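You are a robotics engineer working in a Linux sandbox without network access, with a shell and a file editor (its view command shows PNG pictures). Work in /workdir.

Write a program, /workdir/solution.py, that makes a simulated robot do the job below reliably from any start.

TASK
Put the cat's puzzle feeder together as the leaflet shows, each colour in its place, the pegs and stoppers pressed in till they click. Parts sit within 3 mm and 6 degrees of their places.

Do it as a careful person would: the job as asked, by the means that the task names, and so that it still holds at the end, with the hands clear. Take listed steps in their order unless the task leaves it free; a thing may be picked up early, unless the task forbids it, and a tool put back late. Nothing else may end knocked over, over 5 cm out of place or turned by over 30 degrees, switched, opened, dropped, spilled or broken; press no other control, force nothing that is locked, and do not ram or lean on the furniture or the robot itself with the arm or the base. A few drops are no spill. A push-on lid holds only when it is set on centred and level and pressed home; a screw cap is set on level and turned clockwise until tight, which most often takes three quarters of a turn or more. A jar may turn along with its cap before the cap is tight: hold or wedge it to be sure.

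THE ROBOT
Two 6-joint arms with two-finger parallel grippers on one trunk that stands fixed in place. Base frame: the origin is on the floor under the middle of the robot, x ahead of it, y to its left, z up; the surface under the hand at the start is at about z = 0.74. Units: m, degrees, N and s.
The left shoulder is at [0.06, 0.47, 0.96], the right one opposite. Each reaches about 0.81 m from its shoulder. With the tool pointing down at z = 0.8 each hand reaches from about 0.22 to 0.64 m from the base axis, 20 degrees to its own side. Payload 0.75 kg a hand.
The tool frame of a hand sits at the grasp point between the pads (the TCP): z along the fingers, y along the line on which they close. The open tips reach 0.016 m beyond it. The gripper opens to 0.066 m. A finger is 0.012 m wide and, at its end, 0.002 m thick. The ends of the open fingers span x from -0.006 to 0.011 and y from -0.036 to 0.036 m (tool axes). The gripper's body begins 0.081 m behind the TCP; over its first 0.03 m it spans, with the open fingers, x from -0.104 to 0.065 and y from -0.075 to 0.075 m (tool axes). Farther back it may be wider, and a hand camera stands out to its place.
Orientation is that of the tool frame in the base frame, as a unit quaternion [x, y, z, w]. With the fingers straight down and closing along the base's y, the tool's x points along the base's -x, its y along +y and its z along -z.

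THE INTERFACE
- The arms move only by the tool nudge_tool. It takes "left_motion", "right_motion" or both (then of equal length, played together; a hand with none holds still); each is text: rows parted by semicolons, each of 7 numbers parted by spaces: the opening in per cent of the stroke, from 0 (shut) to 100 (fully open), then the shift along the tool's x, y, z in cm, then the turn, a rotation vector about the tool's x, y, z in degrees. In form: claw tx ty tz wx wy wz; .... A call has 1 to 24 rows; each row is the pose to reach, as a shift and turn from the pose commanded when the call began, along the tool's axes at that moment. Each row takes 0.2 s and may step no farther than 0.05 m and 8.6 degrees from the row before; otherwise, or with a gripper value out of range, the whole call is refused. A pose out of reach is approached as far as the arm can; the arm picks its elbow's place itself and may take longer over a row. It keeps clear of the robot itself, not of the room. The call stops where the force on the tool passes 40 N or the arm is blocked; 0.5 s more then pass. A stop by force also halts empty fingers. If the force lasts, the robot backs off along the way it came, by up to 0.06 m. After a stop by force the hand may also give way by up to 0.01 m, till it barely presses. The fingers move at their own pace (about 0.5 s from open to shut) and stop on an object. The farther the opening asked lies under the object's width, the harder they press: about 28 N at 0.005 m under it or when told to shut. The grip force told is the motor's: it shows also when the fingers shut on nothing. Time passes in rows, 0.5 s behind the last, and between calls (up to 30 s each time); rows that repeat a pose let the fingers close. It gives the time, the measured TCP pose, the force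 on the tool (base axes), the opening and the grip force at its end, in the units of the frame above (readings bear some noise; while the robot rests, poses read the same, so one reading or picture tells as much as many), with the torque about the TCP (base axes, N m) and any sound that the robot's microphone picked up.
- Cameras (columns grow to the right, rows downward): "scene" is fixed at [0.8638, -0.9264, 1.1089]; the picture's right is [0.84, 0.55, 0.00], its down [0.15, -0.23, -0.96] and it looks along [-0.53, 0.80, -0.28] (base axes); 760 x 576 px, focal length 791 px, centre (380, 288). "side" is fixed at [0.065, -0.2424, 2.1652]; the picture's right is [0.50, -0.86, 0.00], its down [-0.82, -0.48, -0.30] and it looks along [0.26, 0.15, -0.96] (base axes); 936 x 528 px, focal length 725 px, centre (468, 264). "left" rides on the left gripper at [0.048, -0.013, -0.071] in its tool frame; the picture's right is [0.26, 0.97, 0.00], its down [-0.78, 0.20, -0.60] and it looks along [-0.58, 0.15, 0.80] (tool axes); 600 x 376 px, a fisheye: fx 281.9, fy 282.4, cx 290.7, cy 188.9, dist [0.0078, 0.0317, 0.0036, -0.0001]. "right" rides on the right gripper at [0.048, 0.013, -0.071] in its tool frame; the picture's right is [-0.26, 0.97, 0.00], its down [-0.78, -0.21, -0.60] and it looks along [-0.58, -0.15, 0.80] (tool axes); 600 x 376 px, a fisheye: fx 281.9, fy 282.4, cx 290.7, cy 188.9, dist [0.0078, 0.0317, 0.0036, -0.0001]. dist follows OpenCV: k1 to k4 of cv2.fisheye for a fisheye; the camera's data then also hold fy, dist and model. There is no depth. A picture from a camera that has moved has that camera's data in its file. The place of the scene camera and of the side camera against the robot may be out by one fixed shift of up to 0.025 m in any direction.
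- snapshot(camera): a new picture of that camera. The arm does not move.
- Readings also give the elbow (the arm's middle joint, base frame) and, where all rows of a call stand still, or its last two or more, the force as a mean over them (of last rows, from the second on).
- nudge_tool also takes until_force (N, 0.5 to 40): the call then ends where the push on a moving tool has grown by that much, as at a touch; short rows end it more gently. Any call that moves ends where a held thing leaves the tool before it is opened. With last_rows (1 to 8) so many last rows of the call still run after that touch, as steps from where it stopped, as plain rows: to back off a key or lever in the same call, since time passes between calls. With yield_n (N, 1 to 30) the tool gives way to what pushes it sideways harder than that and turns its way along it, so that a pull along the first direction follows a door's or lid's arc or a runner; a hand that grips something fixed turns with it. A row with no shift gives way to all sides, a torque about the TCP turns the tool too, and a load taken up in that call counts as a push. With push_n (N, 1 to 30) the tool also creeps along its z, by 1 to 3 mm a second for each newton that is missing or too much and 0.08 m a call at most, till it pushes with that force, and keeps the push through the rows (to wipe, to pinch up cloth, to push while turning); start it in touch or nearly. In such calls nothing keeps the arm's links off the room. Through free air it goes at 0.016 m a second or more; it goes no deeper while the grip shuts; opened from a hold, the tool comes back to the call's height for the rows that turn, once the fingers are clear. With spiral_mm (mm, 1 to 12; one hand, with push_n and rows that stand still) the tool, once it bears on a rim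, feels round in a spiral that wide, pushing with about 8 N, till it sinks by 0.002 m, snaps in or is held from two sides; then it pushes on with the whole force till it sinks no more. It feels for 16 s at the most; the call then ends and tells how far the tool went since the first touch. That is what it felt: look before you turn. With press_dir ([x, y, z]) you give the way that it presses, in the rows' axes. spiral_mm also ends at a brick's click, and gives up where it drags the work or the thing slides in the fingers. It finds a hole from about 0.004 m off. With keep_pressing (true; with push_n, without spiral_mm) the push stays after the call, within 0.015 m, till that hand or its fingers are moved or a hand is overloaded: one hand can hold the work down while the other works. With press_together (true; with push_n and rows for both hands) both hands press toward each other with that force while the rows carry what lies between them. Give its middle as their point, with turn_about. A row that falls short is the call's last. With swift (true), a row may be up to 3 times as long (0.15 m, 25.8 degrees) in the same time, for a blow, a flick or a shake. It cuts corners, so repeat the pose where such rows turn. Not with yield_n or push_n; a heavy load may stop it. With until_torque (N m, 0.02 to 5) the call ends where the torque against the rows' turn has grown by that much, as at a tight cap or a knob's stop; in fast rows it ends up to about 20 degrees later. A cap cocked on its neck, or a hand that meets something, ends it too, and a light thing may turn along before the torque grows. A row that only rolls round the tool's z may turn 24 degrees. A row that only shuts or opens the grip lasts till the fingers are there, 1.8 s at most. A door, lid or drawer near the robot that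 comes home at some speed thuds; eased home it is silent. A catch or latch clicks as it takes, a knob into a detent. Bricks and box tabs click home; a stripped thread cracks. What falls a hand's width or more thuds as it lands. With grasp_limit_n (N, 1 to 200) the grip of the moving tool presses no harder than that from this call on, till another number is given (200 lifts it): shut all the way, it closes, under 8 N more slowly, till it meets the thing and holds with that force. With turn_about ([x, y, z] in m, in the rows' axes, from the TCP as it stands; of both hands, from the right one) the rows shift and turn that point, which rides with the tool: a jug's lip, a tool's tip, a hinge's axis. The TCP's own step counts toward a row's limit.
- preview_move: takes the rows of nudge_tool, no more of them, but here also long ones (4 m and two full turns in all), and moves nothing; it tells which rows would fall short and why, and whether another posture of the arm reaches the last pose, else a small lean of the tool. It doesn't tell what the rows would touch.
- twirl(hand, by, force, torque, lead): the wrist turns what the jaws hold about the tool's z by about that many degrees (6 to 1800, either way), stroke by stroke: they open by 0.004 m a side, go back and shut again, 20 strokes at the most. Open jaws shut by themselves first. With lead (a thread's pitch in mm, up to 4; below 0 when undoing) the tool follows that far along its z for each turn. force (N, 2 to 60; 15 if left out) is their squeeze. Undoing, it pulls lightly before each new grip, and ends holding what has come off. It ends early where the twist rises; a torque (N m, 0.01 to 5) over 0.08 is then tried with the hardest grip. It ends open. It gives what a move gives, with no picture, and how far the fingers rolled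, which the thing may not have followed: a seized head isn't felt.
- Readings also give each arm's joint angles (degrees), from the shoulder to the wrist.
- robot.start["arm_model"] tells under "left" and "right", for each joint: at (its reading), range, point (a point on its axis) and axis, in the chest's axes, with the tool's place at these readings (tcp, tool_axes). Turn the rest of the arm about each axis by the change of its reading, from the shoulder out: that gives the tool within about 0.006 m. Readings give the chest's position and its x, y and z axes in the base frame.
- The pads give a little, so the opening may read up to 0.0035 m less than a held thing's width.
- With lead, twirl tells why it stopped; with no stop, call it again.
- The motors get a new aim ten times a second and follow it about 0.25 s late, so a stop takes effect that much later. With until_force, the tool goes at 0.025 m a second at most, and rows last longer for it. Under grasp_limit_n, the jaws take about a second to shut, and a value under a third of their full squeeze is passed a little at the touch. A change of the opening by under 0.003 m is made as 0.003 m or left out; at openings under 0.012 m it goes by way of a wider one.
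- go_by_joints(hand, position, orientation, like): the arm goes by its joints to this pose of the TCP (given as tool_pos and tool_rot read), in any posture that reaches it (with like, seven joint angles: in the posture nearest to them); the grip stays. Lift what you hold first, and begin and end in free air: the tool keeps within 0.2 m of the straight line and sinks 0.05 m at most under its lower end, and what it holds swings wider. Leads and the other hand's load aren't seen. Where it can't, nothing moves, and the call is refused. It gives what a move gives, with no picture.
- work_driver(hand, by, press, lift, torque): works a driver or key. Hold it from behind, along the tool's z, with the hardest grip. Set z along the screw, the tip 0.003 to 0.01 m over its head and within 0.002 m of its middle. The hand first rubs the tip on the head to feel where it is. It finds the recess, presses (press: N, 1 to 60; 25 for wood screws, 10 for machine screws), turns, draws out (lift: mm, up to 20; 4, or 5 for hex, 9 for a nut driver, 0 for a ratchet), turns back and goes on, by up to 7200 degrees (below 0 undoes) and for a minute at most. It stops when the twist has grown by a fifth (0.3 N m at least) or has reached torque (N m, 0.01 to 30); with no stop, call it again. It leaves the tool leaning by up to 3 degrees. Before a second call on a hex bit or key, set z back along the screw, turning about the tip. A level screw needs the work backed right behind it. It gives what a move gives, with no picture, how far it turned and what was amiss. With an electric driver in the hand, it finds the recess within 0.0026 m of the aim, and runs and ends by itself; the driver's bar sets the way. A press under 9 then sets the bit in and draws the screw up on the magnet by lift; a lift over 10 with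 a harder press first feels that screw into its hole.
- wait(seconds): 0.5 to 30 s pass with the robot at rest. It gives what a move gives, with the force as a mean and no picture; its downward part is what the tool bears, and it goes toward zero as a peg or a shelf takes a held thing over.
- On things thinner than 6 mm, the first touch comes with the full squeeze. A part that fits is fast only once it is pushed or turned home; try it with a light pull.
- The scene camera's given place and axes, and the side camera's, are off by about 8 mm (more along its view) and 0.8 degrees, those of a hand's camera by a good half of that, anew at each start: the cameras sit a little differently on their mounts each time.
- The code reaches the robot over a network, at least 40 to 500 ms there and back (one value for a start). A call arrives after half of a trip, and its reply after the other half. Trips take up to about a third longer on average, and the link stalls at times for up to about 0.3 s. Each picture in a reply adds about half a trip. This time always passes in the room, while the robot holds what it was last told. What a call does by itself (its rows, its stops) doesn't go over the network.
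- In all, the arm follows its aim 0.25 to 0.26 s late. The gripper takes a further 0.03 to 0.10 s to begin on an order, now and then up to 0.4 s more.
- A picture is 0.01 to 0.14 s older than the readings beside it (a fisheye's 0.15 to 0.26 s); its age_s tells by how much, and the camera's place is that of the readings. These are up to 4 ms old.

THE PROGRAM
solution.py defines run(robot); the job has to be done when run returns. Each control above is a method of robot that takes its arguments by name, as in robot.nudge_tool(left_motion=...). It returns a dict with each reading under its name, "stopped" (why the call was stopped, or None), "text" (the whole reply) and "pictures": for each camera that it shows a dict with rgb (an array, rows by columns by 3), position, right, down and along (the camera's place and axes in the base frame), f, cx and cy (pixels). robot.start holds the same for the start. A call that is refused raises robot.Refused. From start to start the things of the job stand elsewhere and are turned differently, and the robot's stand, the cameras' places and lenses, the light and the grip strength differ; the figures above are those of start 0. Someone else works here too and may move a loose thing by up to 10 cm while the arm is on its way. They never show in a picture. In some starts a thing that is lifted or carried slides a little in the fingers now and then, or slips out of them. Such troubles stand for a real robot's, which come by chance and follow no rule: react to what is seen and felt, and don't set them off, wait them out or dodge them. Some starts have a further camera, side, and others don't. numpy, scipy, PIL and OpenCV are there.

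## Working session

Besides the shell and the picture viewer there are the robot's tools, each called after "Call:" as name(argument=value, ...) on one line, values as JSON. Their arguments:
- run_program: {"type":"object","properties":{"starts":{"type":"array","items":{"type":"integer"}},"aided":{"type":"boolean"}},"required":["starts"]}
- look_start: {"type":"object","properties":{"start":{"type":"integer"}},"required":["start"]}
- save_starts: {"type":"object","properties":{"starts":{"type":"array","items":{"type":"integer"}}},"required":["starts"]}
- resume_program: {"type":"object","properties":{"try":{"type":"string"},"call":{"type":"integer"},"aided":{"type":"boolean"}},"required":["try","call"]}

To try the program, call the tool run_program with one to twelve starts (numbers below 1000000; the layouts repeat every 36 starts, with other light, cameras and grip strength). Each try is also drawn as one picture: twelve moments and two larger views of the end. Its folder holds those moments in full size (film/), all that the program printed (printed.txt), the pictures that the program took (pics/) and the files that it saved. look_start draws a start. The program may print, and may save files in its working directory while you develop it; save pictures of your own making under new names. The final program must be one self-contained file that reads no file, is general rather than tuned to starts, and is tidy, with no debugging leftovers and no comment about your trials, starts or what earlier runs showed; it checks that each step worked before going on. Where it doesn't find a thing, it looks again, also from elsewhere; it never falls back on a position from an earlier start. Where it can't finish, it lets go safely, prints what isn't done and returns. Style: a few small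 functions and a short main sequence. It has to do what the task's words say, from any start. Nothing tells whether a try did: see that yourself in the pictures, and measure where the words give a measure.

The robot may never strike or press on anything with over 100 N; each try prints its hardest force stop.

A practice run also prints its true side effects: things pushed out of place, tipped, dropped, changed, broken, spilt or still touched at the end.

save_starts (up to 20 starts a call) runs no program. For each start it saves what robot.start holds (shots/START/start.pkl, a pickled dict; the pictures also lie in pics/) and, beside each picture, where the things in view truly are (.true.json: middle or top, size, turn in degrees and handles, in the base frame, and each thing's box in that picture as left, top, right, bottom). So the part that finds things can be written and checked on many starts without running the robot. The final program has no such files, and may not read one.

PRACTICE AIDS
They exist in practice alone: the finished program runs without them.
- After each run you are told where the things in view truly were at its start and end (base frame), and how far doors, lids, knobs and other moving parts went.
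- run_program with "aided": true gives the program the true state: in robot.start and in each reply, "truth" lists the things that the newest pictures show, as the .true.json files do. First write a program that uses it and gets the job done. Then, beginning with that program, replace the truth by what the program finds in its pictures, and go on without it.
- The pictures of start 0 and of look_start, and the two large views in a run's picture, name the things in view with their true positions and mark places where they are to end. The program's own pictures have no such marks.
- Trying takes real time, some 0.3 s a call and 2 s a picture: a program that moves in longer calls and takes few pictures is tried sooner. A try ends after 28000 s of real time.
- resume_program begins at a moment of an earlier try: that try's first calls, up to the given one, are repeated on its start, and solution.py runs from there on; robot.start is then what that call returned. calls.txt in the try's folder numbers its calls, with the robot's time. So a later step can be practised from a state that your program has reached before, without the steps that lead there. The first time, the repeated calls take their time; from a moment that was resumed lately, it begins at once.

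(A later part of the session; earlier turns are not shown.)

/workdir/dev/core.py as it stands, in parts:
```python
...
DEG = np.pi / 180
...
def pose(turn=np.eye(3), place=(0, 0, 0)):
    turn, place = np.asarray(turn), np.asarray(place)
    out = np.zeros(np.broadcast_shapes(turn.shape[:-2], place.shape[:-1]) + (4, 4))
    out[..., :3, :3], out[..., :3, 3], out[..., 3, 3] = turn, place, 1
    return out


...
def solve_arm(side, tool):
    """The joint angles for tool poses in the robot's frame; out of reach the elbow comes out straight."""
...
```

Call:
run_program(starts=[108,111,144,147,72,75])

```text
start 108: the program ran to its end; ended at 282 s after 239 calls; force stops 0; side effects: puzzle post1 is still touched; picture: runs/013_start108/film.png
truly, at the start (base frame, m): puzzle feeder base middle [0.445, -0.056, 0.763], turned -89.0 degrees; wavy fence middle [0.365, -0.302, 0.771], turned -89.0 degrees; wavy fence middle [0.365, -0.348, 0.771], turned -89.0 degrees; wavy fence middle [0.366, -0.394, 0.771], turned -89.0 degrees; treat well middle [0.472, 0.359, 0.767], turned -180.0 degrees; treat well middle [0.293, 0.17, 0.767], turned -148.0 degrees; treat well middle [0.298, 0.313, 0.767], turned -101.0 degrees; knob cover middle [0.568, 0.159, 0.766], turned 62.0 degrees; knob cover middle [0.388, 0.236, 0.766], turned 161.0 degrees; knob cover middle [0.591, 0.343, 0.761], turned -99.0 degrees; forked post middle [0.464, 0.309, 0.794], turned -89.0 degrees; forked post middle [0.465, 0.249, 0.794], turned -89.0 degrees; treat drum middle [0.574, 0.247, 0.771], turned 170.0 degrees; tall peg middle [0.484, -0.464, 0.761], turned -92.0 degrees; short peg middle [0.367, -0.573, 0.749], turned 75.0 degrees; tall peg middle [0.293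, -0.287, 0.761], turned 58.0 degrees
truly, at the end (base frame, m): puzzle feeder base middle [0.441, -0.054, 0.763], turned -87.0 degrees; wavy fence middle [0.365, -0.302, 0.771], turned -89.0 degrees; wavy fence middle [0.365, -0.348, 0.771], turned -89.0 degrees; wavy fence middle [0.366, -0.394, 0.771], turned -89.0 degrees; treat well middle [0.472, 0.359, 0.767], turned -180.0 degrees; treat well middle [0.293, 0.17, 0.767], turned -148.0 degrees; treat well middle [0.298, 0.313, 0.767], turned -101.0 degrees; knob cover middle [0.568, 0.159, 0.766], turned 62.0 degrees; knob cover middle [0.389, 0.236, 0.766], turned 161.0 degrees; knob cover middle [0.592, 0.343, 0.761], turned -99.0 degrees; forked post middle [0.464, 0.309, 0.794], turned -89.0 degrees; forked post middle [0.495, 0.082, 0.829], turned 92.0 degrees; treat drum middle [0.574, 0.247, 0.771], turned 170.0 degrees; tall peg middle [0.484, -0.464, 0.761], turned -92.0 degrees; short peg middle [0.367, -0.573, 0.749], turned 75.0 degrees; tall peg middle [0.293, -0.287, 0.761], turned 58.0 degrees
post straight -----+-+-+
post tilted -+-+-
post spiral ++++
 | calls 239 troubles 0 real 601 cpu 19

start 111: the program ran to its end; ended at 279 s after 232 calls; force stops 0; side effects: puzzle post1 is still touched; picture: runs/013_start111/film.png
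truly, at the start (base frame, m): puzzle feeder base middle [0.456, 0.028, 0.763], turned -89.0 degrees; wavy fence middle [0.373, -0.217, 0.771], turned -89.0 degrees; wavy fence middle [0.374, -0.263, 0.771], turned -89.0 degrees; wavy fence middle [0.374, -0.309, 0.771], turned -89.0 degrees; treat well middle [0.483, 0.458, 0.764], turned 7.0 degrees; treat well middle [0.323, 0.322, 0.767], turned -89.0 degrees; treat well middle [0.323, 0.242, 0.767], turned -89.0 degrees; knob cover middle [0.404, 0.42, 0.766], turned -16.0 degrees; knob cover middle [0.385, 0.32, 0.766], turned -4.0 degrees; knob cover middle [0.31, 0.4, 0.766], turned 14.0 degrees; forked post middle [0.477, 0.394, 0.794], turned -89.0 degrees; forked post middle [0.478, 0.334, 0.794], turned -89.0 degrees; treat drum middle [0.552, 0.339, 0.777], turned -89.0 degrees; tall peg middle [0.302, -0.311, 0.761], turned 155.0 degrees; short peg middle [0.473, -0.165, 0.761], turned 128.0 degrees; tall peg middle [0.518, -0.175, 0.761], turned -85.0 degrees
truly, at the end (base frame, m): puzzle feeder base middle [0.456, 0.028, 0.763], turned -89.0 degrees; wavy fence middle [0.373, -0.217, 0.771], turned -89.0 degrees; wavy fence middle [0.374, -0.263, 0.771], turned -89.0 degrees; wavy fence middle [0.374, -0.309, 0.771], turned -89.0 degrees; treat well middle [0.483, 0.459, 0.763], turned 8.0 degrees; treat well middle [0.323, 0.322, 0.767], turned -89.0 degrees; treat well middle [0.324, 0.242, 0.767], turned -89.0 degrees; knob cover middle [0.404, 0.42, 0.766], turned -16.0 degrees; knob cover middle [0.385, 0.32, 0.766], turned -4.0 degrees; knob cover middle [0.31, 0.4, 0.766], turned 14.0 degrees; forked post middle [0.477, 0.393, 0.794], turned -89.0 degrees; forked post middle [0.518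, 0.16, 0.829], turned 92.0 degrees; treat drum middle [0.553, 0.339, 0.777], turned -89.0 degrees; tall peg middle [0.302, -0.311, 0.761], turned 155.0 degrees; short peg middle [0.473, -0.166, 0.761], turned 128.0 degrees; tall peg middle [0.518, -0.175, 0.761], turned -85.0 degrees
post straight --++----++
post tilted -----
post spiral --+-
 | calls 232 troubles 0 real 592 cpu 17

start 144: the program ran to its end; ended at 328 s after 230 calls; force stops 0; side effects: puzzle fence0 is still touched; picture: runs/013_start144/film.png
truly, at the start (base frame, m): puzzle feeder base middle [0.445, -0.056, 0.763], turned -89.0 degrees; wavy fence middle [0.365, -0.302, 0.771], turned -89.0 degrees; wavy fence middle [0.365, -0.348, 0.771], turned -89.0 degrees; wavy fence middle [0.366, -0.394, 0.771], turned -89.0 degrees; treat well middle [0.472, 0.359, 0.767], turned -180.0 degrees; treat well middle [0.293, 0.17, 0.767], turned -148.0 degrees; treat well middle [0.298, 0.313, 0.767], turned -101.0 degrees; knob cover middle [0.568, 0.159, 0.766], turned 62.0 degrees; knob cover middle [0.388, 0.236, 0.766], turned 161.0 degrees; knob cover middle [0.591, 0.343, 0.761], turned -99.0 degrees; forked post middle [0.464, 0.309, 0.794], turned -89.0 degrees; forked post middle [0.465, 0.249, 0.794], turned -89.0 degrees; treat drum middle [0.574, 0.247, 0.771], turned 170.0 degrees; tall peg middle [0.484, -0.464, 0.761], turned -92.0 degrees; short peg middle [0.367, -0.573, 0.749], turned 75.0 degrees; tall peg middle [0.293, -0.287, 0.761], turned 58.0 degrees
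truly, at the end (base frame, m): puzzle feeder base middle [0.445, -0.056, 0.763], turned -89.0 degrees; wavy fence middle [0.391, -0.189, 0.808], turned -89.0 degrees; wavy fence middle [0.365, -0.348, 0.771], turned -89.0 degrees; wavy fence middle [0.366, -0.394, 0.771], turned -89.0 degrees; treat well middle [0.472, 0.359, 0.767], turned -180.0 degrees; treat well middle [0.293, 0.17, 0.767], turned -148.0 degrees; treat well middle [0.298, 0.313, 0.767], turned -101.0 degrees; knob cover middle [0.568, 0.159, 0.766], turned 62.0 degrees; knob cover middle [0.388, 0.236, 0.766], turned 161.0 degrees; knob cover middle [0.592, 0.343, 0.761], turned -99.0 degrees; forked post middle [0.464, 0.309, 0.794], turned -89.0 degrees; forked post middle [0.465, 0.249, 0.794], turned -89.0 degrees; treat drum middle [0.574, 0.247, 0.771], turned 170.0 degrees; tall peg middle [0.484, -0.464, 0.761], turned -92.0 degrees; short peg middle [0.367, -0.573, 0.749], turned 75.0 degrees; tall peg middle [0.293, -0.287, 0.761], turned 58.0 degrees
fence straight +++++++--+
fence tilted +++++
fence spiral ++++
 | calls 230 troubles 0 real 654 cpu 18

start 147: the program ran to its end; ended at 270 s after 228 calls; force stops 0; side effects: puzzle fence2 is still touched; picture: runs/013_start147/film.png
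truly, at the start (base frame, m): puzzle feeder base middle [0.456, 0.028, 0.763], turned -89.0 degrees; wavy fence middle [0.373, -0.217, 0.771], turned -89.0 degrees; wavy fence middle [0.374, -0.263, 0.771], turned -89.0 degrees; wavy fence middle [0.374, -0.309, 0.771], turned -89.0 degrees; treat well middle [0.483, 0.458, 0.764], turned 7.0 degrees; treat well middle [0.323, 0.322, 0.767], turned -89.0 degrees; treat well middle [0.323, 0.242, 0.767], turned -89.0 degrees; knob cover middle [0.404, 0.42, 0.766], turned -16.0 degrees; knob cover middle [0.385, 0.32, 0.766], turned -4.0 degrees; knob cover middle [0.31, 0.4, 0.766], turned 14.0 degrees; forked post middle [0.477, 0.394, 0.794], turned -89.0 degrees; forked post middle [0.478, 0.334, 0.794], turned -89.0 degrees; treat drum middle [0.552, 0.339, 0.777], turned -89.0 degrees; tall peg middle [0.302, -0.311, 0.761], turned 155.0 degrees; short peg middle [0.473, -0.165, 0.761], turned 128.0 degrees; tall peg middle [0.518, -0.175, 0.761], turned -85.0 degrees
truly, at the end (base frame, m): puzzle feeder base middle [0.456, 0.028, 0.763], turned -89.0 degrees; wavy fence middle [0.373, -0.217, 0.771], turned -89.0 degrees; wavy fence middle [0.374, -0.263, 0.771], turned -89.0 degrees; wavy fence middle [0.407, -0.104, 0.808], turned -88.0 degrees; treat well middle [0.483, 0.459, 0.763], turned 8.0 degrees; treat well middle [0.323, 0.322, 0.767], turned -89.0 degrees; treat well middle [0.324, 0.242, 0.767], turned -89.0 degrees; knob cover middle [0.404, 0.42, 0.766], turned -16.0 degrees; knob cover middle [0.385, 0.32, 0.766], turned -4.0 degrees; knob cover middle [0.31, 0.4, 0.766], turned 14.0 degrees; forked post middle [0.477, 0.394, 0.794], turned -89.0 degrees; forked post middle [0.478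, 0.334, 0.794], turned -89.0 degrees; treat drum middle [0.553, 0.339, 0.777], turned -89.0 degrees; tall peg middle [0.302, -0.311, 0.761], turned 155.0 degrees; short peg middle [0.473, -0.165, 0.761], turned 128.0 degrees; tall peg middle [0.518, -0.175, 0.761], turned -85.0 degrees
fence straight +++-+---++
fence tilted +-+++
fence spiral ++++
 | calls 228 troubles 0 real 558 cpu 17

start 72: the program ran to its end; ended at 283 s after 225 calls; force stops 0; side effects: puzzle cup0 is still touched; picture: runs/013_start72/film.png
truly, at the start (base frame, m): puzzle feeder base middle [0.445, -0.056, 0.763], turned -89.0 degrees; wavy fence middle [0.365, -0.302, 0.771], turned -89.0 degrees; wavy fence middle [0.365, -0.348, 0.771], turned -89.0 degrees; wavy fence middle [0.366, -0.394, 0.771], turned -89.0 degrees; treat well middle [0.472, 0.359, 0.767], turned -180.0 degrees; treat well middle [0.293, 0.17, 0.767], turned -148.0 degrees; treat well middle [0.298, 0.313, 0.767], turned -101.0 degrees; knob cover middle [0.568, 0.159, 0.766], turned 62.0 degrees; knob cover middle [0.388, 0.236, 0.766], turned 161.0 degrees; knob cover middle [0.591, 0.343, 0.761], turned -99.0 degrees; forked post middle [0.464, 0.309, 0.794], turned -89.0 degrees; forked post middle [0.465, 0.249, 0.794], turned -89.0 degrees; treat drum middle [0.574, 0.247, 0.771], turned 170.0 degrees; tall peg middle [0.484, -0.464, 0.761], turned -92.0 degrees; short peg middle [0.367, -0.573, 0.749], turned 75.0 degrees; tall peg middle [0.293, -0.287, 0.761], turned 58.0 degrees
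truly, at the end (base frame, m): puzzle feeder base middle [0.445, -0.056, 0.763], turned -89.0 degrees; wavy fence middle [0.365, -0.302, 0.771], turned -89.0 degrees; wavy fence middle [0.365, -0.348, 0.771], turned -89.0 degrees; wavy fence middle [0.366, -0.394, 0.771], turned -89.0 degrees; treat well middle [0.389, 0.069, 0.802], turned 108.0 degrees; treat well middle [0.293, 0.17, 0.767], turned -148.0 degrees; treat well middle [0.298, 0.313, 0.767], turned -101.0 degrees; knob cover middle [0.568, 0.159, 0.766], turned 62.0 degrees; knob cover middle [0.388, 0.236, 0.766], turned 161.0 degrees; knob cover middle [0.592, 0.343, 0.761], turned -99.0 degrees; forked post middle [0.464, 0.309, 0.794], turned -89.0 degrees; forked post middle [0.465, 0.249, 0.794], turned -89.0 degrees; treat drum middle [0.574, 0.247, 0.771], turned 170.0 degrees; tall peg middle [0.484, -0.464, 0.761], turned -92.0 degrees; short peg middle [0.367, -0.573, 0.749], turned 75.0 degrees; tall peg middle [0.293, -0.287, 0.761], turned 58.0 degrees
well straight ++++++++-+
well tilted +++--
well spiral ++++
 | calls 225 troubles 0 real 619 cpu 18

start 75: the program ran to its end; ended at 292 s after 224 calls; force stops 0; side effects: puzzle cup2 is still touched; picture: runs/013_start75/film.png
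truly, at the start (base frame, m): puzzle feeder base middle [0.456, 0.028, 0.763], turned -89.0 degrees; wavy fence middle [0.373, -0.217, 0.771], turned -89.0 degrees; wavy fence middle [0.374, -0.263, 0.771], turned -89.0 degrees; wavy fence middle [0.374, -0.309, 0.771], turned -89.0 degrees; treat well middle [0.483, 0.458, 0.764], turned 7.0 degrees; treat well middle [0.323, 0.322, 0.767], turned -89.0 degrees; treat well middle [0.323, 0.242, 0.767], turned -89.0 degrees; knob cover middle [0.404, 0.42, 0.766], turned -16.0 degrees; knob cover middle [0.385, 0.32, 0.766], turned -4.0 degrees; knob cover middle [0.31, 0.4, 0.766], turned 14.0 degrees; forked post middle [0.477, 0.394, 0.794], turned -89.0 degrees; forked post middle [0.478, 0.334, 0.794], turned -89.0 degrees; treat drum middle [0.552, 0.339, 0.777], turned -89.0 degrees; tall peg middle [0.302, -0.311, 0.761], turned 155.0 degrees; short peg middle [0.473, -0.165, 0.761], turned 128.0 degrees; tall peg middle [0.518, -0.175, 0.761], turned -85.0 degrees
truly, at the end (base frame, m): puzzle feeder base middle [0.456, 0.028, 0.763], turned -89.0 degrees; wavy fence middle [0.373, -0.217, 0.771], turned -89.0 degrees; wavy fence middle [0.374, -0.263, 0.771], turned -89.0 degrees; wavy fence middle [0.374, -0.309, 0.771], turned -89.0 degrees; treat well middle [0.483, 0.459, 0.763], turned 8.0 degrees; treat well middle [0.323, 0.322, 0.767], turned -89.0 degrees; treat well middle [0.402, 0.153, 0.802], turned -68.0 degrees; knob cover middle [0.404, 0.42, 0.766], turned -16.0 degrees; knob cover middle [0.385, 0.319, 0.766], turned -4.0 degrees; knob cover middle [0.31, 0.4, 0.766], turned 14.0 degrees; forked post middle [0.477, 0.393, 0.794], turned -89.0 degrees; forked post middle [0.478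, 0.333, 0.794], turned -89.0 degrees; treat drum middle [0.553, 0.339, 0.777], turned -89.0 degrees; tall peg middle [0.302, -0.312, 0.761], turned 155.0 degrees; short peg middle [0.473, -0.166, 0.761], turned 128.0 degrees; tall peg middle [0.518, -0.175, 0.761], turned -85.0 degrees
well straight +++-++++++
well tilted +++++
well spiral ++++
 | calls 224 troubles 0 real 608 cpu 15
```

```bash
cd /workdir; head -75 runs/013_start108/trace.txt | cut -c1-150; grep -n -A200 "spiral" runs/013_start108/trace.txt | head -50 | cut -c1-260
```

```text
  33 survey 14 po74 po70 fe82 fe80 fe75 dr72 re70 ye81 bl72 ta88 ta85 ta85 sh89 sh82 sh64 we87 we76 we76 st52 missing ['stopper']
  33 plan [-305.1   24.9   43. ] up [-0.  0.  1.] left w22 o38 lean -10 [0.2 0.  0.2 0.2]
  35   recheck 0.47 [60.3 38.1 91.7] [2.  2.6]
  39   recheck 0.62 [ 80.3  36.6 142.4] [2.2 1.2]
  45   closed w21.1 miss [-0.5  0.3  0.  -0.1 -0.1 -0.1]
  47   grip 118/167 w21.1 [-0.9 -0.   0.8 -1.1 -0.1 -0.6] slid 0.12 reg 169/176
  50   grip 119/168 w21.1 [-0.1  0.1  0.1  0.1 -0.3 -0.2] slid 0.00 reg 306/320
  50   insert entry 14 lean -10 q [ 38.  51.  46.   8.  76. 129.]
  50 -- straight (0, 0)
  51      at [-0.8 -0.   6.3] [-0.1  0.2  0. ] F [ 17. -13.  -2.]
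  52   grip 143/168 w21.1 [ 0.  -0.  -0.   0.   0.2  0.1] slid -0.17 reg 303/328
  53      at [-0.9  0.4  5.4] [-0.   0.1 -0.1] F [ 16. -12.  -2.]
  54      at [-1.4 -1.6  0.1] [-0.4  0.1  0. ] F [-6.  5.  1.]
  55      at [-1.1 -1.1 -0. ] [-0.2  0.2  0.1] F [-11.   9.   1.]
  56      at [1.2 1.7 1.3] [ 0.4 -0.2  0.2] F [-6.  6. -0.]
  57      at [ 2.1  1.5 -0.1] [ 0.2 -0.4  0.2] F [ 0. -2.  7.]
  58      at [ 2.2  1.9 -0.3] [ 0.4 -0.4  0.2] F [ 9. -7. 11.]
  58    -> False
  60   grip 136/168 w21.1 [-0.  -0.1  0.   0.2 -0.1  0.1] slid 0.03 reg 309/316
  60 -- straight (0.8, 0)
  61      at [ 3.1  2.6 11.7] [ 0.7 -0.3 -0. ] F [-4.  2.  2.]
  62   grip 135/168 w21.1 [-0.   0.  -0.  -0.1 -0.1 -0. ] slid 0.00 reg 317/323
  63      at [ 1.3 -0.3  4.4] [-0.1  0.   0.3] F [ 2. -2.  4.]
  64      at [ 1.  -0.5  2.6] [-0.1  0.   0.3] F [ 2. -3.  4.]
  65      at [ 0.6 -0.7  1.7] [-0.2  0.   0.3] F [ 3. -3.  3.]
  66      at [1.1 0.8 0.9] [ 0.1 -0.1 -0.3] F [-12.   8.   2.]
  67      at [2.4 2.4 0.6] [ 0.5 -0.3  0.1] F [ 6. -3.  8.]
  68      at [2.7 2.6 0.5] [ 0.6 -0.7  0.2] F [ 9. -5. 12.]
  68    -> False
  70   grip 132/168 w21.1 [-0.  -0.  -0.   0.1 -0.1  0. ] slid 0.01 reg 305/318
  70 -- straight (-0.8, 0)
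  71      at [-0.   0.6  9.6] [ 0.2 -0.  -0. ] F [-14.  10.   0.]
  72   grip 140/167 w21.1 [ 0.1  0.   0.1 -0.1  0.3 -0. ] slid 0.04 reg 305/316
  73      at [-1.6  1.6  5.2] [ 0.4  0.  -0. ] F [ 1. -2.  2.]
  74      at [-1.7  0.3  2.7] [-0.1  0.1  0.2] F [-2.  2.  2.]
  75      at [-0.9 -0.3  1.8] [-0.1  0.   0.1] F [ 4. -2.  5.]
  76      at [0.9 1.9 0.7] [ 0.6 -0.4 -0.2] F [ 3. -2.  6.]
  77      at [ 1.3  2.  -3.8] [ 0.4 -0.4  0.1] F [-1. -2.  5.]
  77    -> False
  79   grip 125/168 w20.9 [ 0.   0.  -0.   0.1 -0.   0. ] slid -0.05 reg 326/330
  79 -- straight (0, 0.8)
  80      at [-0.3  0.3  8.1] [-0.1  0.1  0.3] F [-9.  8.  1.]
  81   grip 128/169 w20.9 [-0.  -0.  -0.   0.  -0.1  0. ] slid -0.08 reg 318/328
  82      at [0.7 0.3 4.5] [ 0.  -0.  -0.1] F [ 2. -1.  3.]
  83      at [1.1 0.  2.7] [-0.1 -0.4 -0.4] F [ 2. -2.  4.]
  84      at [0.8 0.3 2.6] [-0.1 -0.2 -0. ] F [-3.  3.  4.]
  85      at [0.7 0.5 2.5] [-0.1 -0.1  0.1] F [0. 2. 7.]
  86      at [0.7 0.6 2.5] [ 0.  -0.   0.1] F [-6.  5. 10.]
  87      at [2.  0.8 2.4] [ 0.2 -0.4 -0.2] F [ 4. -4. 13.]
  87    -> False
  89   grip 128/171 w21.1 [ 0.6  0.   0.2 -0.   0.7 -0.1] slid -0.02 reg 322/331
  89 -- straight (0, -0.8)
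  90      at [ 0.7 -0.4  7.8] [ 0.1 -0.2  0.2] F [-5.  6.  2.]
  91   grip 137/167 w21.1 [-0.7  0.  -0.2  0.  -1.4  0.1] slid -0.18 reg 320/327
  92      at [-0.4 -0.6  4.2] [-0.   0.2 -0.1] F [ 17. -14.  -3.]
  93      at [-1.  -0.4  2.5] [ 0.   0.1 -0.1] F [ 15. -13.  -2.]
  94      at [ 0.2 -0.8  2.4] [0.1 0.  0.1] F [ 15. -11.  -2.]
  95      at [ 1.2 -1.1  0.8] [ 0.  -0.4 -0.1] F [ 1. -1.  8.]
  96      at [ 1.7 -0.7  0.7] [ 0.2 -0.4 -0.1] F [ 6. -2. 14.]
  96    -> False
  98   grip 119/167 w20.9 [ 0.2  0.   0.   0.  -0.1  0. ] slid 0.05 reg 320/328
  98 -- straight (1.6, 0)
  99      at [ 0.2 -1.1  6.1] [-0.3  0.3 -0.3] F [-16.  11.  -0.]
 100   grip 137/163 w20.9 [-0.3 -0.  -0.1 -0.  -0.6  0. ] slid -0.01 reg 317/330
 101      at [ 0.6 -0.1  4.3] [ 0.   0.3 -0.1] F [ 2. -3.  4.]
 102      at [0.7 0.1 4. ] [0.1 0.2 0.1] F [-0.  1.  5.]
 103      at [0.8 0.3 4. ] [0.1 0.2 0.1] F [-2.  1.  7.]
 104      at [2.5 0.5 0.3] [ 0.1 -0.2  0.1] F [ 1. -3.  3.]
 105      at [ 2.5  0.4 -4.4] [ 0.1 -0.2  0. ] F [ 2. -3.  5.]
 106      at [  2.6   0.5 -10.1] [ 0.2 -0.3 -0.1] F [ 3. -4.  9.]
 106    -> True
 108   grip 127/168 w20.9 [ 0.5 -0.   0.2  0.2  1.3  0. ] slid -0.02 reg 308/324
 108 -- straight (-1.6, 0)
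 109      at [-2.3 -0.   5.3] [-0.   0.2 -0.2] F [-15.  12.   0.]
 110   grip 136/164 w20.9 [-0.4  0.1 -0.2 -0.1 -1.   0. ] slid -0.01 reg 320/329
176: 202 -- spiral (1.6, 0)
177- 203      at [0.6 0.5 8.8] [-0.   0.2 -0.1] F [ 14. -10.  -2.]
178- 204   grip 73/116 w20.9 [-0.1  0.  -0.1 -0.1 -0.3  0. ] slid 0.01 reg 309/330
179- 205      at [ 0.5 -0.9  3.4] [ 0.   0.2 -0. ] F [ 2. -1.  3.]
180- 206      at [ 2.4 -0.5  2.4] [-0.1 -0.1 -0.3] F [-13.   6.   1.]
181- 207      at [ 0.3 -0.1  0.2] [-0.1  0.2  0.1] F [ 2. -2.  3.]
182- 208      at [1.9 1.3 2.5] [ 0.  -0.1  0.1] F [-13.   8.   2.]
183- 209    TEXT the left tool went since the first touch: [-0.0009, 0.0071, -0.0135] | stopped in row 2 (left hand): it sank and bears again, or is held from two sides; the commanded pose is now the measured one
184- 210      at [ -0.3   2.1 -12.9] [ 0.6 -2.1 -0.3] F [-6.  4. -2.]
185- 210    -> True
186- 212   grip 83/127 w20.9 [ 0.   0.1 -0.2  0.4  1.2  0.1] slid 0.05 reg 260/320
187: 212 -- spiral (-1.6, 0)
188- 213      at [-2.8 -6.4 -2.1] [-1.1  0.8 -0.1] F [  0.  -1. -12.]
189- 214    look [119.  52.] [145. 190.] LOST
190- 214   grip 77/123 w20.9 [-0.1 -0.  -0.   0.  -0.2 -0. ] slid 0.04 reg 171/335
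191- 215      at [-1.2 -3.2  1.5] [-0.6  0.5  0.1] F [-1. -1. -9.]
192- 216      at [0.3 2.6 9.5] [ 0.7 -0.8 -0.2] F [ 11. -10.  -3.]
193- 217      at [-3.5 -1.2  1. ] [-0.3  0.2 -0.2] F [ 1. -0.  3.]
194- 218      at [-1.6  1.3  1.2] [ 0.1 -0.1  0.4] F [-12.  10.   2.]
195- 219    TEXT the left tool went since the first touch: [0.0006, -0.0011, -0.0003]
196- 220      at [  5.5   6.  -12.7] [ 0.2 -1.5  0.4] F [ 4. -3. -2.]
197- 220    -> True
198- 222   grip 66/117 w20.9 [-0.1 -0.  -0.  -0.2 -0.7  0. ] slid 0.04 reg 323/340
199: 222 -- spiral (0, 1.6)
200- 223      at [-0.4  2.9  9.6] [ 0.2  0.1 -0. ] F [14. -9. -2.]
201- 224   grip 71/119 w20.9 [-0.   0.  -0.   0.   0.1 -0. ] slid 0.02 reg 312/339
202- 225      at [-0.4  1.1  4.9] [-0.2 -0.   0.3] F [ 1. -3.  4.]
203- 226      at [0.1 2.  2.9] [ 0.1 -0.  -0. ] F [-10.   7.   2.]
204- 227    TEXT the left tool went since the first touch: [-0.0014, 0.0004, -0.0136] | stopped in row 2 (left hand): it sank and bears again, or is held from two sides; the commanded pose is now the measured one
205- 228      at [  3.4   2.9 -12.8] [ 1.  -1.2 -0.3] F [ 0.  0. -1.]
206- 228    -> True
207- 230   grip 93/116 w20.9 [-0.2 -0.1 -0.3 -0.1 -1.8  0.3] slid 0.13 reg 313/335
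208: 230 -- spiral (0, -1.6)
209- 231      at [-0.  -1.1  9.8] [ 0.3  0.  -0.3] F [13. -9. -3.]
210- 232   grip 94/116 w20.9 [ 0.   0.1 -0.  -0.1 -0.   0.1] slid -0.02 reg 317/340
211- 233      at [ 0.3 -2.4  4.4] [-0.1 -0.2  0. ] F [ 2. -2.  3.]
212- 234      at [-1.2 -0.6  1.5] [ 0.2  0.3 -0.1] F [-8.  5.  0.]
213- 235      at [ 0.3 -1.3  2.3] [-0.2 -0.2  0.2] F [ 2. -0.  2.]
214- 236    TEXT the left tool went since the first touch: [0.0033, -0.0004, -0.0141] | stopped in row 2 (left hand): it sank and bears again, or is held from two sides; the commanded pose is now the measured one
215- 237      at [  2.5   3.  -12.7] [ 0.5 -0.6 -0.3] F [-1.  1. -1.]
216- 237    -> True
217- 239   grip 68/86 w20.9 [ 0.2  0.   0.1  0.2 -0.3 -0.2] slid 0.05 reg 333/343
```

```bash
cd /workdir; for r in 111 144 147 72 75; do echo == $r; grep -A200 "spiral" runs/013_start$r/trace.txt | grep -v "^ *[0-9]* *at" | cut -c1-250 | head -18; done
```

```text
== 111
 194 -- spiral (1.6, 0)
 196   grip 71/84 w20.7 [-0.1  0.  -0.  -0.  -0.2 -0. ] slid 0.00 reg 291/292
 201    TEXT the left tool went since the first touch: [-0.0011, 0.0012, -0.0007]
 202    -> False
 204   grip 75/84 w20.7 [-0.2  0.  -0.2  0.1  0.6  0.2] slid -0.00 reg 292/292
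 204 -- spiral (-1.6, 0)
 206   grip 70/83 w20.7 [0. 0. 0. 0. 0. 0.] slid -0.02 reg 292/293
 211    TEXT the left tool went since the first touch: [-0.0005, -0.002, -0.0011]
 212    -> False
 214   grip 67/86 w20.7 [ 0.3 -0.  -0.6 -0.2 -3.  -0.1] slid 0.13 reg 289/292
 214 -- spiral (0, 1.6)
 216   grip 74/87 w20.7 [-0.   0.  -0.2 -0.1 -0.1  0. ] slid -0.00 reg 295/296
 219    TEXT the left tool went since the first touch: [0.0003, -0.0003, -0.0128] | stopped in row 2 (left hand): it sank and bears again, or is held from two sides; the commanded pose is now the measured one
 220    -> True
 222   grip 73/85 w20.7 [ 0.1 -0.  -0.  -0.  -0.2 -0.1] slid 0.02 reg 289/290
 222 -- spiral (0, -1.6)
 224   grip 71/85 w20.7 [-0. -0. -0.  0. -0.  0.] slid 0.05 reg 294/296
 229    TEXT the left tool went since the first touch: [0.0005, -0.0009, -0.0007]
== 144
 193 -- spiral (1.6, 0)
 195   grip 104/110 w5.0 [-0.  0.  0. -0. -0.  0.] slid 0.00 reg 306/308
 198    TEXT the right tool went since the first touch: [0.0009, -0.0003, -0.0006]
 199    -> True
 201   grip 97/111 w5.0 [-0.  -0.  -0.2 -0.2 -0.   0.2] slid 0.02 reg 311/318
 201 -- spiral (-1.6, 0)
 203   grip 100/110 w5.0 [-0.  -0.  -0.   0.1 -0.  -0.1] slid 0.02 reg 286/287
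 208    TEXT the right tool went since the first touch: [0.0009, -0.0016, -0.0138] | stopped in row 2 (right hand): it sank and bears again, or is held from two sides; the commanded pose is now the measured one
 209    -> True
 211   grip 99/110 w5.0 [ 0.  -0.   0.   0.1  0.2 -0.2] slid 0.02 reg 303/310
 211 -- spiral (0, 1.6)
 213   grip 99/110 w5.0 [-0. -0.  0. -0.  0. -0.] slid 0.02 reg 286/287
 218    TEXT the right tool went since the first touch: [-0.0006, -0.0008, -0.0134] | stopped in row 2 (right hand): it sank and bears again, or is held from two sides; the commanded pose is now the measured one
 219    -> True
 221   grip 99/110 w5.0 [ 0.  0. -0. -0. -0. -0.] slid 0.01 reg 309/317
 221 -- spiral (0, -1.6)
 223   grip 100/110 w5.0 [-0.  -0.   0.   0.1 -0.  -0. ] slid 0.03 reg 288/288
 227    TEXT the right tool went since the first touch: [-0.0007, -0.0009, -0.0055]
== 147
 190 -- spiral (1.6, 0)
 192   grip 100/114 w4.8 [-0.1 -0.1 -0.   0.3 -0.  -0.1] slid -0.00 reg 365/378
 197    TEXT the right tool went since the first touch: [-0.0019, 0.0014, -0.0046] | stopped in row 2 (right hand): it sank and bears again, or is held from two sides; the commanded pose is now the measured one
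 198    -> True
 200   grip 93/109 w4.8 [-0.  -0.1 -0.4  0.2 -4.9  0.4] slid 0.29 reg 342/361
 200 -- spiral (-1.6, 0)
 202   grip 89/109 w4.8 [ 0.1 -0.  -0.  -0.  -0.2  0. ] slid 0.01 reg 337/344
 207    TEXT the right tool went since the first touch: [-0.0014, -0.0011, -0.0062] | stopped in row 2 (right hand): it sank and bears again, or is held from two sides; the commanded pose is now the measured one
 208    -> True
 210   grip 79/103 w4.8 [ 1.1 -0.   0.2  0.4 -3.5  0.4] slid 0.25 reg 357/372
 210 -- spiral (0, 1.6)
 212   grip 83/103 w4.8 [-0.   0.   0.  -0.1 -0.1  0.1] slid 0.02 reg 374/381
 217    TEXT the right tool went since the first touch: [-0.0032, 0.0002, -0.0049]
 218    -> True
 220   grip 70/103 w4.8 [ 0.4 -0.1 -0.2 -0.1 -2.   0.2] slid 0.13 reg 368/384
 220 -- spiral (0, -1.6)
 222   grip 74/102 w4.8 [ 0.1  0.   0.  -0.1 -0.2  0.1] slid 0.01 reg 388/395
 225    TEXT the right tool went since the first touch: [-0.0015, 0.0009, -0.0127] | stopped in row 2 (right hand): it sank and bears again, or is held from two sides; the commanded pose is now the measured one
== 72
 188 -- spiral (1.6, 0)
 190   grip 106/186 w42.8 [ 0. -0.  0. -0. -0. -0.] slid 0.05 reg 231/232
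 194    TEXT the left tool went since the first touch: [0.0018, 0.0016, -0.0106] | stopped in row 2 (left hand): it sank and bears again, or is held from two sides; the commanded pose is now the measured one
 195    -> True
 197   grip 108/186 w42.8 [ 0.1  0.  -0.   0.  -0.  -0. ] slid 0.05 reg 223/225
 197 -- spiral (-1.6, 0)
 199   grip 104/186 w42.8 [-0.  0.  0.  0.  0.  0.] slid 0.06 reg 222/223
 203    TEXT the left tool went since the first touch: [0.0008, -0.0007, -0.0108] | stopped in row 2 (left hand): it sank and bears again, or is held from two sides; the commanded pose is now the measured one
 204    -> True
 206   grip 118/187 w42.8 [-0.2  0.  -0.   0.   0.1  0. ] slid 0.01 reg 222/225
 206 -- spiral (0, 1.6)
 208   grip 121/187 w42.8 [-0. -0.  0. -0.  0.  0.] slid 0.02 reg 214/218
 213    TEXT the left tool went since the first touch: [0.0005, -0.0001, -0.0014]
 214    -> True
 216   grip 126/187 w42.8 [-0.4  0.1  0.1  0.1  0.4  0. ] slid -0.03 reg 238/239
 216 -- spiral (0, -1.6)
 218   grip 129/188 w42.8 [ 0.  0.  0.  0.  0. -0.] slid -0.05 reg 221/223
 222    TEXT the left tool went since the first touch: [0.0027, -0.0002, -0.0132] | stopped in row 2 (left hand): it sank and bears again, or is held from two sides; the commanded pose is now the measured one
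== 75
 186 -- spiral (1.6, 0)
 188   grip 155/194 w42.7 [-0.  0.  0. -0. -0. -0.] slid 0.00 reg 240/242
 193    TEXT the left tool went since the first touch: [-0.0027, 0.0038, -0.0108] | stopped in row 2 (left hand): it sank and bears again, or is held from two sides; the commanded pose is now the measured one
 194    -> True
 196   grip 135/188 w42.7 [ 0.1 -0.1 -0.7 -0.2 -3.7 -0.1] slid 0.25 reg 248/250
 196 -- spiral (-1.6, 0)
 198   grip 131/188 w42.7 [-0.  -0.1 -0.  -0.1 -0.3 -0. ] slid 0.03 reg 225/227
 202    TEXT the left tool went since the first touch: [-0.0061, 0.0039, -0.0073] | stopped in row 2 (left hand): it sank and bears again, or is held from two sides; the commanded pose is now the measured one
 203    -> True
 205   grip 106/186 w42.5 [0.4 0.1 0.1 0.  0.  0. ] slid 0.02 reg 219/224
 205 -- spiral (0, 1.6)
 207   grip 95/185 w42.5 [-0.1 -0.1  0.  -0.1  0.1 -0. ] slid -0.02 reg 229/229
 212    TEXT the left tool went since the first touch: [-0.0062, 0.0041, -0.0062]
 213    -> True
 215   grip 66/183 w42.0 [-0.5 -0.1 -0.3 -0.   0.3 -0. ] slid -0.00 reg 203/207
 215 -- spiral (0, -1.6)
 217   grip 71/184 w42.0 [-0. -0. -0. -0. -0. -0.] slid -0.05 reg 219/222
 221    TEXT the left tool went since the first touch: [-0.0024, 0.004, -0.0034]
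```

```bash
cd /workdir/dev; cat spy.py | head -30; cat w6.py; cat > x1.py <<'E'
import sys,pickle,numpy as np
from core import *
np.set_printoptions(linewidth=200,precision=2,suppress=True)
def load(run):
    f=open(f'/workdir/runs/{run}/log.pkl','rb'); L=[]
    while True:
        try: L.append(pickle.load(f))
        except EOFError: return L
def Q(r,name):
    side=1 if name=='left' else -1
    return solve_arm(side,pose(Rotation.from_quat(r[name+'_tool_rot']).as_matrix(),r[name+'_tool_pos']))
if __name__=='__main__':
    L=load(sys.argv[1]); a,b=int(sys.argv[2]),int(sys.argv[3]); po=pq=None
    for n in range(a,b):
        m,k,r=L[n]
        if m=='go_by_joints':
            o=np.delete(k['like'],2); q=Q(r,k['hand'])/DEG
            if po is not None: print(n,'%.2f'%(r['time_s']-L[n-1][2]['time_s']),'do',o-po,'dq',q-pq,'q-o',q-o)
            po,pq=o,q
        else: print(n,m)
E
export OMP_NUM_THREADS=1; python x1.py 013_start108 50 110
```

```text
import pickle, time
class Spy:
    def __init__(s, robot, name='log.pkl'):
        s.r=robot; s.start=robot.start; s.Refused=robot.Refused; s.f=open(name,'wb'); s.n=0; s.put(('start',{},robot.start))
    def put(s,e): pickle.dump(e,s.f); s.f.flush()
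    def __getattr__(s,name):
        fn=getattr(s.r,name)
        def call(**k):
            try: r=fn(**k)
            except s.Refused as e:
                s.put((name,k,{'refused':str(e)})); raise
            s.n+=1; s.put((name,k,r)); return r
        return call
def load(path):
    out=[]
    with open(path,'rb') as f:
        while True:
            try: out.append(pickle.load(f))
            except EOFError: return out
import re,sys,numpy as np
for f in sys.argv[1:]:
    kind=None; ev=[]; 
    for l in open(f):
        if '=====' in l: kind=l.split('=====')[1].split('[')[0].strip()
        m=re.search(r'(\d+) insert entry (\d+) lean (\S+)',l)
        if m: cur=[kind,m[1],m[2],m[3],[], '']; ev.append(cur); live=True; continue
        if not ev or not live: continue
        m=re.search(r' at \[([^]]*)\].*F \[([^]]*)\]',l)
        if m: cur[4].append([float(x) for x in m[1].split()]+[float(m[2].split()[2])])
        if 'heard' in l: cur[5]+=' '+l.split('heard:')[1].strip(' |\n')+'@F%.0f'%cur[4][-1][3]
        if ' put ' in l or 'TROUBLE' in l: cur[5]+=' '+(l.split('put')[1].strip() if ' put ' in l else l.split('TROUBLE')[1][:12]+l.strip()[45:60]); live=False
    for k,n,e,ln,A,end in ev:
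        if int(e): print(k[:7],n,'L'+ln,' '.join('(%.1f %.1f %.0f)'%tuple(a[:3]) for a in [a for a in A if a[2]<-.6][-7:] if abs(a[0])<20),end)
50 snapshot
52 snapshotTraceback (most recent call last):
  File "/workdir/dev/x1.py", line 18, in <module>
    if po is not None: print(n,'%.2f'%(r['time_s']-L[n-1][2]['time_s']),'do',o-po,'dq',q-pq,'q-o',q-o)
                                                   ~~~~~~~~~^^^^^^^^^^
KeyError: 'time_s'
```

```bash
cd /workdir/dev; export OMP_NUM_THREADS=1; python - <<'E'
from x1 import *
L=load('013_start108')
for n in (50,51,52,209): print(n,L[n][0],L[n][1] if n!=50 else '',[k for k in L[n][2]]); 
print(L[51][2]['text']); print(L[209][2]['text'])
E
sed -i "s/'%.2f'%(r\['time_s'\]-L\[n-1\]\[2\]\['time_s'\])/'%.2f'%r['time_s']/" x1.py; python x1.py 013_start108 50 110
```

```text
50 snapshot  ['stopped', 'text', 'taken', 'pictures']
51 go_by_joints {'hand': 'left', 'position': [0.5031140595128988, 0.08204146091271539, 0.8686939752323982], 'orientation': [0.7132171812912785, -0.6917731328767944, 0.08996398443688094, 0.0683934678532173], 'like': [38.217784657035516, 47.177719767359235, 0.0, 53.7005441358994, 9.417280167629427, 69.83070359598238, 127.43260661790232]} ['stopped', 'text', 'time_s', 'left_tool_pos', 'left_tool_rot', 'left_contact_force', 'left_wrist_torque', 'left_grip_width', 'left_grasp_force', 'left_joint angles', 'left_elbow', 'right_tool_pos', 'right_tool_rot', 'right_contact_force', 'right_wrist_torque', 'right_grip_width', 'right_grasp_force', 'right_joint angles', 'right_elbow', 'chest position', 'chest axes', 'pictures']
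52 snapshot {'camera': 'left'} ['stopped', 'text', 'taken', 'pictures']
209 nudge_tool {'left_motion': '0 0 0 0 0 0 0;0 0 0 0 0 0 0', 'push_n': 4, 'spiral_mm': 4, 'press_dir': [-0.4487674926667287, 0.003961764002174804, 0.893639771916855]} ['stopped', 'text', 'time_s', 'left_tool_pos', 'left_tool_rot', 'left_contact_force', 'left_mean force', 'left_wrist_torque', 'left_grip_width', 'left_grasp_force', 'left_joint angles', 'left_elbow', 'right_tool_pos', 'right_tool_rot', 'right_contact_force', 'right_mean force', 'right_wrist_torque', 'right_grip_width', 'right_grasp_force', 'right_joint angles', 'right_elbow', "left joints allow a turn about the tool's z of", 'the left tool went since the first touch', 'chest position', 'chest axes', 'stopped in row 2 (left hand)', 'pictures']
time_s: 82.6
left_tool_pos: [0.5018, 0.0878, 0.8451]
left_tool_rot: [0.719, -0.688, 0.068, 0.069]
left_contact_force: [17.0, -12.8, -1.6]
left_wrist_torque: [0.14, 0.03, 0.06]
left_grip_width: 0.0211
left_grasp_force: 29.3
left_joint angles: [37.9, 49.5, 0.0, 53.7, 9.2, 69.9, 127.6]
left_elbow: [0.2712, 0.3059, 1.11]
right_tool_pos: [0.4948, -0.4428, 0.9411]
right_tool_rot: [0.031, 0.999, 0.006, 0.02]
right_contact_force: [-1.3, -0.7, 1.1]
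right_wrist_torque: [0.02, 0.01, -0.07]
right_grip_width: 0.066
right_grasp_force: 0.1
right_joint angles: [3.4, 16.3, 0.0, 91.3, 0.5, 70.1, 6.8]
right_elbow: [0.2011, -0.462, 1.231]
chest position: [0.0002, 0.0001, 0.96]
chest axes: [[1.0, 0.0, 0.0], [0.0, 1.0, 0.0], [0.0, 0.0, 1.0]]
time_s: 217.6
left_tool_pos: [0.5049, 0.0913, 0.8238]
left_tool_rot: [0.698, -0.67, 0.178, 0.182]
left_contact_force: [-6.8, 3.5, -1.2]
left_mean force: [0.8, -0.89, 6.73]
left_wrist_torque: [-0.12, -0.2, 0.1]
left_grip_width: 0.0209
left_grasp_force: 29.9
left_joint angles: [32.3, 45.3, 0.0, 70.6, 31.9, 51.6, 107.1]
left_elbow: [0.276, 0.3341, 1.1291]
right_tool_pos: [0.4949, -0.4434, 0.9399]
right_tool_rot: [0.031, 0.999, 0.006, 0.019]
right_contact_force: [-0.5, 0.1, 0.2]
right_mean force: [-0.04, 0.09, 0.09]
right_wrist_torque: [0.0, 0.02, -0.01]
right_grip_width: 0.066
right_grasp_force: 0.0
right_joint angles: [3.3, 16.5, 0.0, 91.2, 0.4, 70.1, 6.7]
right_elbow: [0.202, -0.4618, 1.2311]
left joints allow a turn about the tool's z of: [280.0, -60.0]
the left tool went since the first touch: [-0.0009, 0.0071, -0.0135]
chest position: [0.0002, 0.0001, 0.96]
chest axes: [[1.0, 0.0, 0.0], [0.0, 1.0, 0.0], [0.0, 0.0, 1.0]]
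stopped in row 2 (left hand): it sank and bears again, or is held from two sides; the commanded pose is now the measured one
50 snapshot
52 snapshot
53 83.60 do [ 0.17  0.02  0.33 -0.01 -0.51  0.01] dq [ 0.1  -0.14  0.39  0.05 -0.47 -0.13] q-o [-0.37  2.18 -0.04 -0.15  0.31  0.24]
54 84.40 do [ 0.03  1.87  0.15  0.03 -0.31  0.67] dq [-0.    0.29  0.48  0.22 -0.4   0.  ] q-o [-0.4   0.6   0.29  0.04  0.21 -0.43]
55 85.20 do [ 0.03 -0.05 -0.87 -0.28 -0.13  0.08] dq [ 0.09 -0.03  0.07 -0.23 -0.2   0.14] q-o [-0.35  0.62  1.23  0.08  0.14 -0.37]
56 85.90 do [-0.01  0.03 -0.1   0.27 -0.02 -0.08] dq [ 0.02  0.06 -0.32 -0.03 -0.45  0.09] q-o [-0.33  0.65  1.01 -0.22 -0.29 -0.2 ]
57 86.70 do [-0.67  0.41  1.31  0.05 -0.76 -0.82] dq [-0.02  0.24 -0.16  0.24 -0.04 -0.02] q-o [ 0.33  0.48 -0.46 -0.03  0.44  0.6 ]
58 87.50 do [-0.    0.2   0.2  -0.25 -0.4  -0.06] dq [ 0.02 -0.06  0.16 -0.09 -0.23 -0.06] q-o [ 0.35  0.22 -0.51  0.13  0.61  0.6 ]
59 nudge_tool
60 snapshot
61 90.10 do [-0.08 -0.62 -2.58  0.3   2.5   1.04] dq [-0.02 -0.45 -1.39 -0.2   1.7   0.16] q-o [ 0.42  0.38  0.68 -0.36 -0.19 -0.28]
62 snapshot
63 91.00 do [-0.05  0.31  1.23  0.09 -0.95 -0.08] dq [-0.07  0.57  0.45  0.3  -0.42  0.3 ] q-o [ 0.4   0.65 -0.1  -0.16  0.33  0.1 ]
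64 91.80 do [-0.01 -0.06  0.27 -0.01 -0.32 -0.67] dq [-0.01  0.02  0.3   0.02 -0.31 -0.07] q-o [ 0.4   0.72 -0.07 -0.13  0.34  0.7 ]
65 92.60 do [-0.01 -0.02  0.12 -0.02 -0.17 -0.07] dq [-0.01 -0.07  0.31  0.02 -0.24 -0.06] q-o [ 0.4   0.67  0.12 -0.09  0.26  0.72]
66 93.40 do [-0.01  0.22 -0.83 -0.04 -0.11 -0.06] dq [-0.04  0.21 -0.23 -0.04 -0.16 -0.69] q-o [ 0.37  0.66  0.72 -0.09  0.21  0.09]
67 94.20 do [ 0.75  0.28  1.2   0.04 -0.69  0.69] dq [ 0.03 -0.02  0.16 -0.06 -0.65  0.4 ] q-o [-0.35  0.35 -0.31 -0.19  0.25 -0.2 ]
68 94.90 do [-0.    0.2   0.21  0.11 -0.4  -0.79] dq [-0.06 -0.31  0.66  0.21 -0.67 -0.12] q-o [-0.41 -0.15  0.14 -0.09 -0.02  0.47]
69 nudge_tool
70 snapshot
71 97.50 do [-0.9  -1.31 -1.63 -0.27  2.29  0.73] dq [-0.02 -0.59 -0.86 -0.23  2.37  0.02] q-o [ 0.48  0.57  0.91 -0.04  0.06 -0.24]
72 snapshot
73 98.50 do [-0.01  0.37  1.19 -0.38 -0.35  0.03] dq [-0.12  0.25  0.54 -0.47 -0.49 -0.08] q-o [ 0.37  0.45  0.26 -0.14 -0.08 -0.34]
74 99.20 do [ 0.78  0.19 -0.06  0.29 -0.03  0.06] dq [ 0.    0.31 -0.12  0.18  0.17  0.19] q-o [-0.41  0.58  0.2  -0.25  0.12 -0.21]
75 100.00 do [ 0.02  0.01  0.19  0.02 -0.29 -0.76] dq [ 0.04  0.11 -0.02  0.13 -0.08 -0.09] q-o [-0.39  0.68 -0.   -0.13  0.33  0.45]
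76 100.80 do [ 0.02  0.41  0.52 -0.02 -0.87 -0.12] dq [ 0.05 -0.17  0.59 -0.07 -1.22 -0.38] q-o [-0.36  0.1   0.07 -0.19 -0.02  0.19]
77 101.60 do [-0.79  0.2   0.21  0.07 -0.4   0.67] dq [-0.02  0.53 -0.13  0.11 -0.28  0.22] q-o [ 0.42  0.44 -0.27 -0.15  0.09 -0.25]
78 nudge_tool
79 snapshot
80 104.10 do [ 0.8  -0.59 -2.74  0.09  2.59  0.39] dq [ 0.03 -0.56 -1.52  0.03  2.52  0.54] q-o [-0.36  0.46  0.94 -0.21  0.03 -0.1 ]
81 snapshot
82 105.10 do [ 0.02  0.4   1.03  0.14 -0.7  -0.87] dq [ 0.09  0.45  0.26  0.17 -0.68 -0.39] q-o [-0.28  0.51  0.18 -0.18  0.05  0.38]
83 105.90 do [-0.76  0.12  0.06  0.   -0.23 -0.01] dq [-0.12  0.05  0.29  0.44 -0.36 -0.55] q-o [ 0.36  0.44  0.4   0.26 -0.08 -0.15]
84 106.70 do [ 0.77  0.09 -0.61 -0.23 -0.01  0.68] dq [ 0.02  0.12 -0.23 -0.17  0.17  0.42] q-o [-0.39  0.47  0.79  0.32  0.11 -0.41]
85 107.50 do [ 0.01  0.06  0.8  -0.03 -0.16  0.08] dq [ 0.04  0.01 -0.01 -0.14 -0.02  0.16] q-o [-0.36  0.42 -0.03  0.22  0.25 -0.34]
86 108.20 do [-0.02  0.32  0.47  0.02 -0.76 -0.92] dq [ 0.05  0.   -0.01 -0.13 -0.01  0.09] q-o [-0.3   0.1  -0.51  0.07  1.    0.67]
87 109.00 do [-0.75  0.2   0.21  0.32 -0.4  -0.06] dq [ 0.01 -0.12  0.31  0.21 -0.5  -0.35] q-o [ 0.46 -0.21 -0.42 -0.04  0.9   0.38]
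88 nudge_tool
89 snapshot
90 111.60 do [ 0.97 -1.14 -1.98 -1.05  2.7   1.39] dq [ 0.12 -0.5  -0.6  -0.79  1.54  0.8 ] q-o [-0.38  0.44  0.97  0.22 -0.25 -0.2 ]
91 snapshot
92 112.50 do [-0.93 -2.24  2.6   1.69 -2.13 -1.52] dq [-0.15 -0.27  1.43  1.16 -1.53 -0.94] q-o [ 0.4   2.41 -0.21 -0.31  0.34  0.38]
93 113.30 do [-0.01  0.02  0.29  0.03 -0.34 -0.02] dq [-0.07 -0.1   0.53  0.06 -0.53 -0.17] q-o [ 0.33  2.29  0.04 -0.29  0.15  0.23]
94 114.10 do [ 0.77  0.07 -0.04  0.02 -0.12  0.67] dq [ 0.12 -0.03  0.09 -0.   -0.2   0.26] q-o [-0.32  2.19  0.17 -0.31  0.06 -0.19]
95 114.90 do [-0.77  2.22  0.5   0.06 -0.78 -0.84] dq [-0.08  0.03  0.32  0.45 -0.48 -0.46] q-o [ 0.36 -0.01 -0.02  0.08  0.36  0.2 ]
96 115.70 do [ 0.74  0.2   0.21 -0.34 -0.4   0.63] dq [ 0.06  0.01 -0.01 -0.11 -0.15  0.09] q-o [-0.32 -0.19 -0.23  0.31  0.61 -0.35]
97 nudge_tool
98 snapshot
99 118.30 do [-0.87 -0.56 -2.91  0.15  2.58 -0.38] dq [-0.18  0.23 -1.73 -0.43  2.16  0.1 ] q-o [ 0.37  0.6   0.94 -0.26  0.2   0.13]
100 snapshot
101 119.30 do [-0.4   0.22  1.77  0.47 -1.3  -0.54] dq [-0.37  0.16  0.88  0.27 -1.31 -0.32] q-o [ 0.4   0.54  0.06 -0.46  0.19  0.35]
102 120.10 do [-0.01  0.11  0.12  0.05 -0.29 -0.04] dq [-0.01 -0.07  0.21  0.02 -0.26  0.12] q-o [ 0.41  0.35  0.14 -0.49  0.23  0.51]
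103 120.90 do [-0.02  0.15 -0.04  0.04 -0.16 -0.03] dq [-0.    0.06 -0.11 -0.    0.05  0.01] q-o [ 0.42  0.26  0.07 -0.53  0.44  0.54]
104 121.60 do [-0.01  0.14  0.12  0.04 -0.19 -0.05] dq [-0.    0.32  0.16  0.32 -0.66 -0.2 ] q-o [ 0.43  0.44  0.1  -0.26 -0.03  0.39]
105 122.40 do [-0.01  0.28  0.38 -0.04 -0.62 -0.12] dq [-0.    0.3   0.36  0.05 -0.64 -0.13] q-o [ 0.43  0.45  0.08 -0.17 -0.05  0.38]
106 123.20 do [-0.01  0.67  0.68 -0.   -1.33 -0.23] dq [-0.01  0.29  0.59  0.11 -0.97 -0.29] q-o [ 0.43  0.07 -0.01 -0.06  0.32  0.32]
107 nudge_tool
108 snapshot
109 125.80 do [ 0.97 -1.12 -3.82 -1.21  5.02  1.68] dq [ 0.17 -0.57 -2.83 -1.1   4.61  0.87] q-o [-0.37  0.62  0.98  0.05 -0.1  -0.5 ]
```

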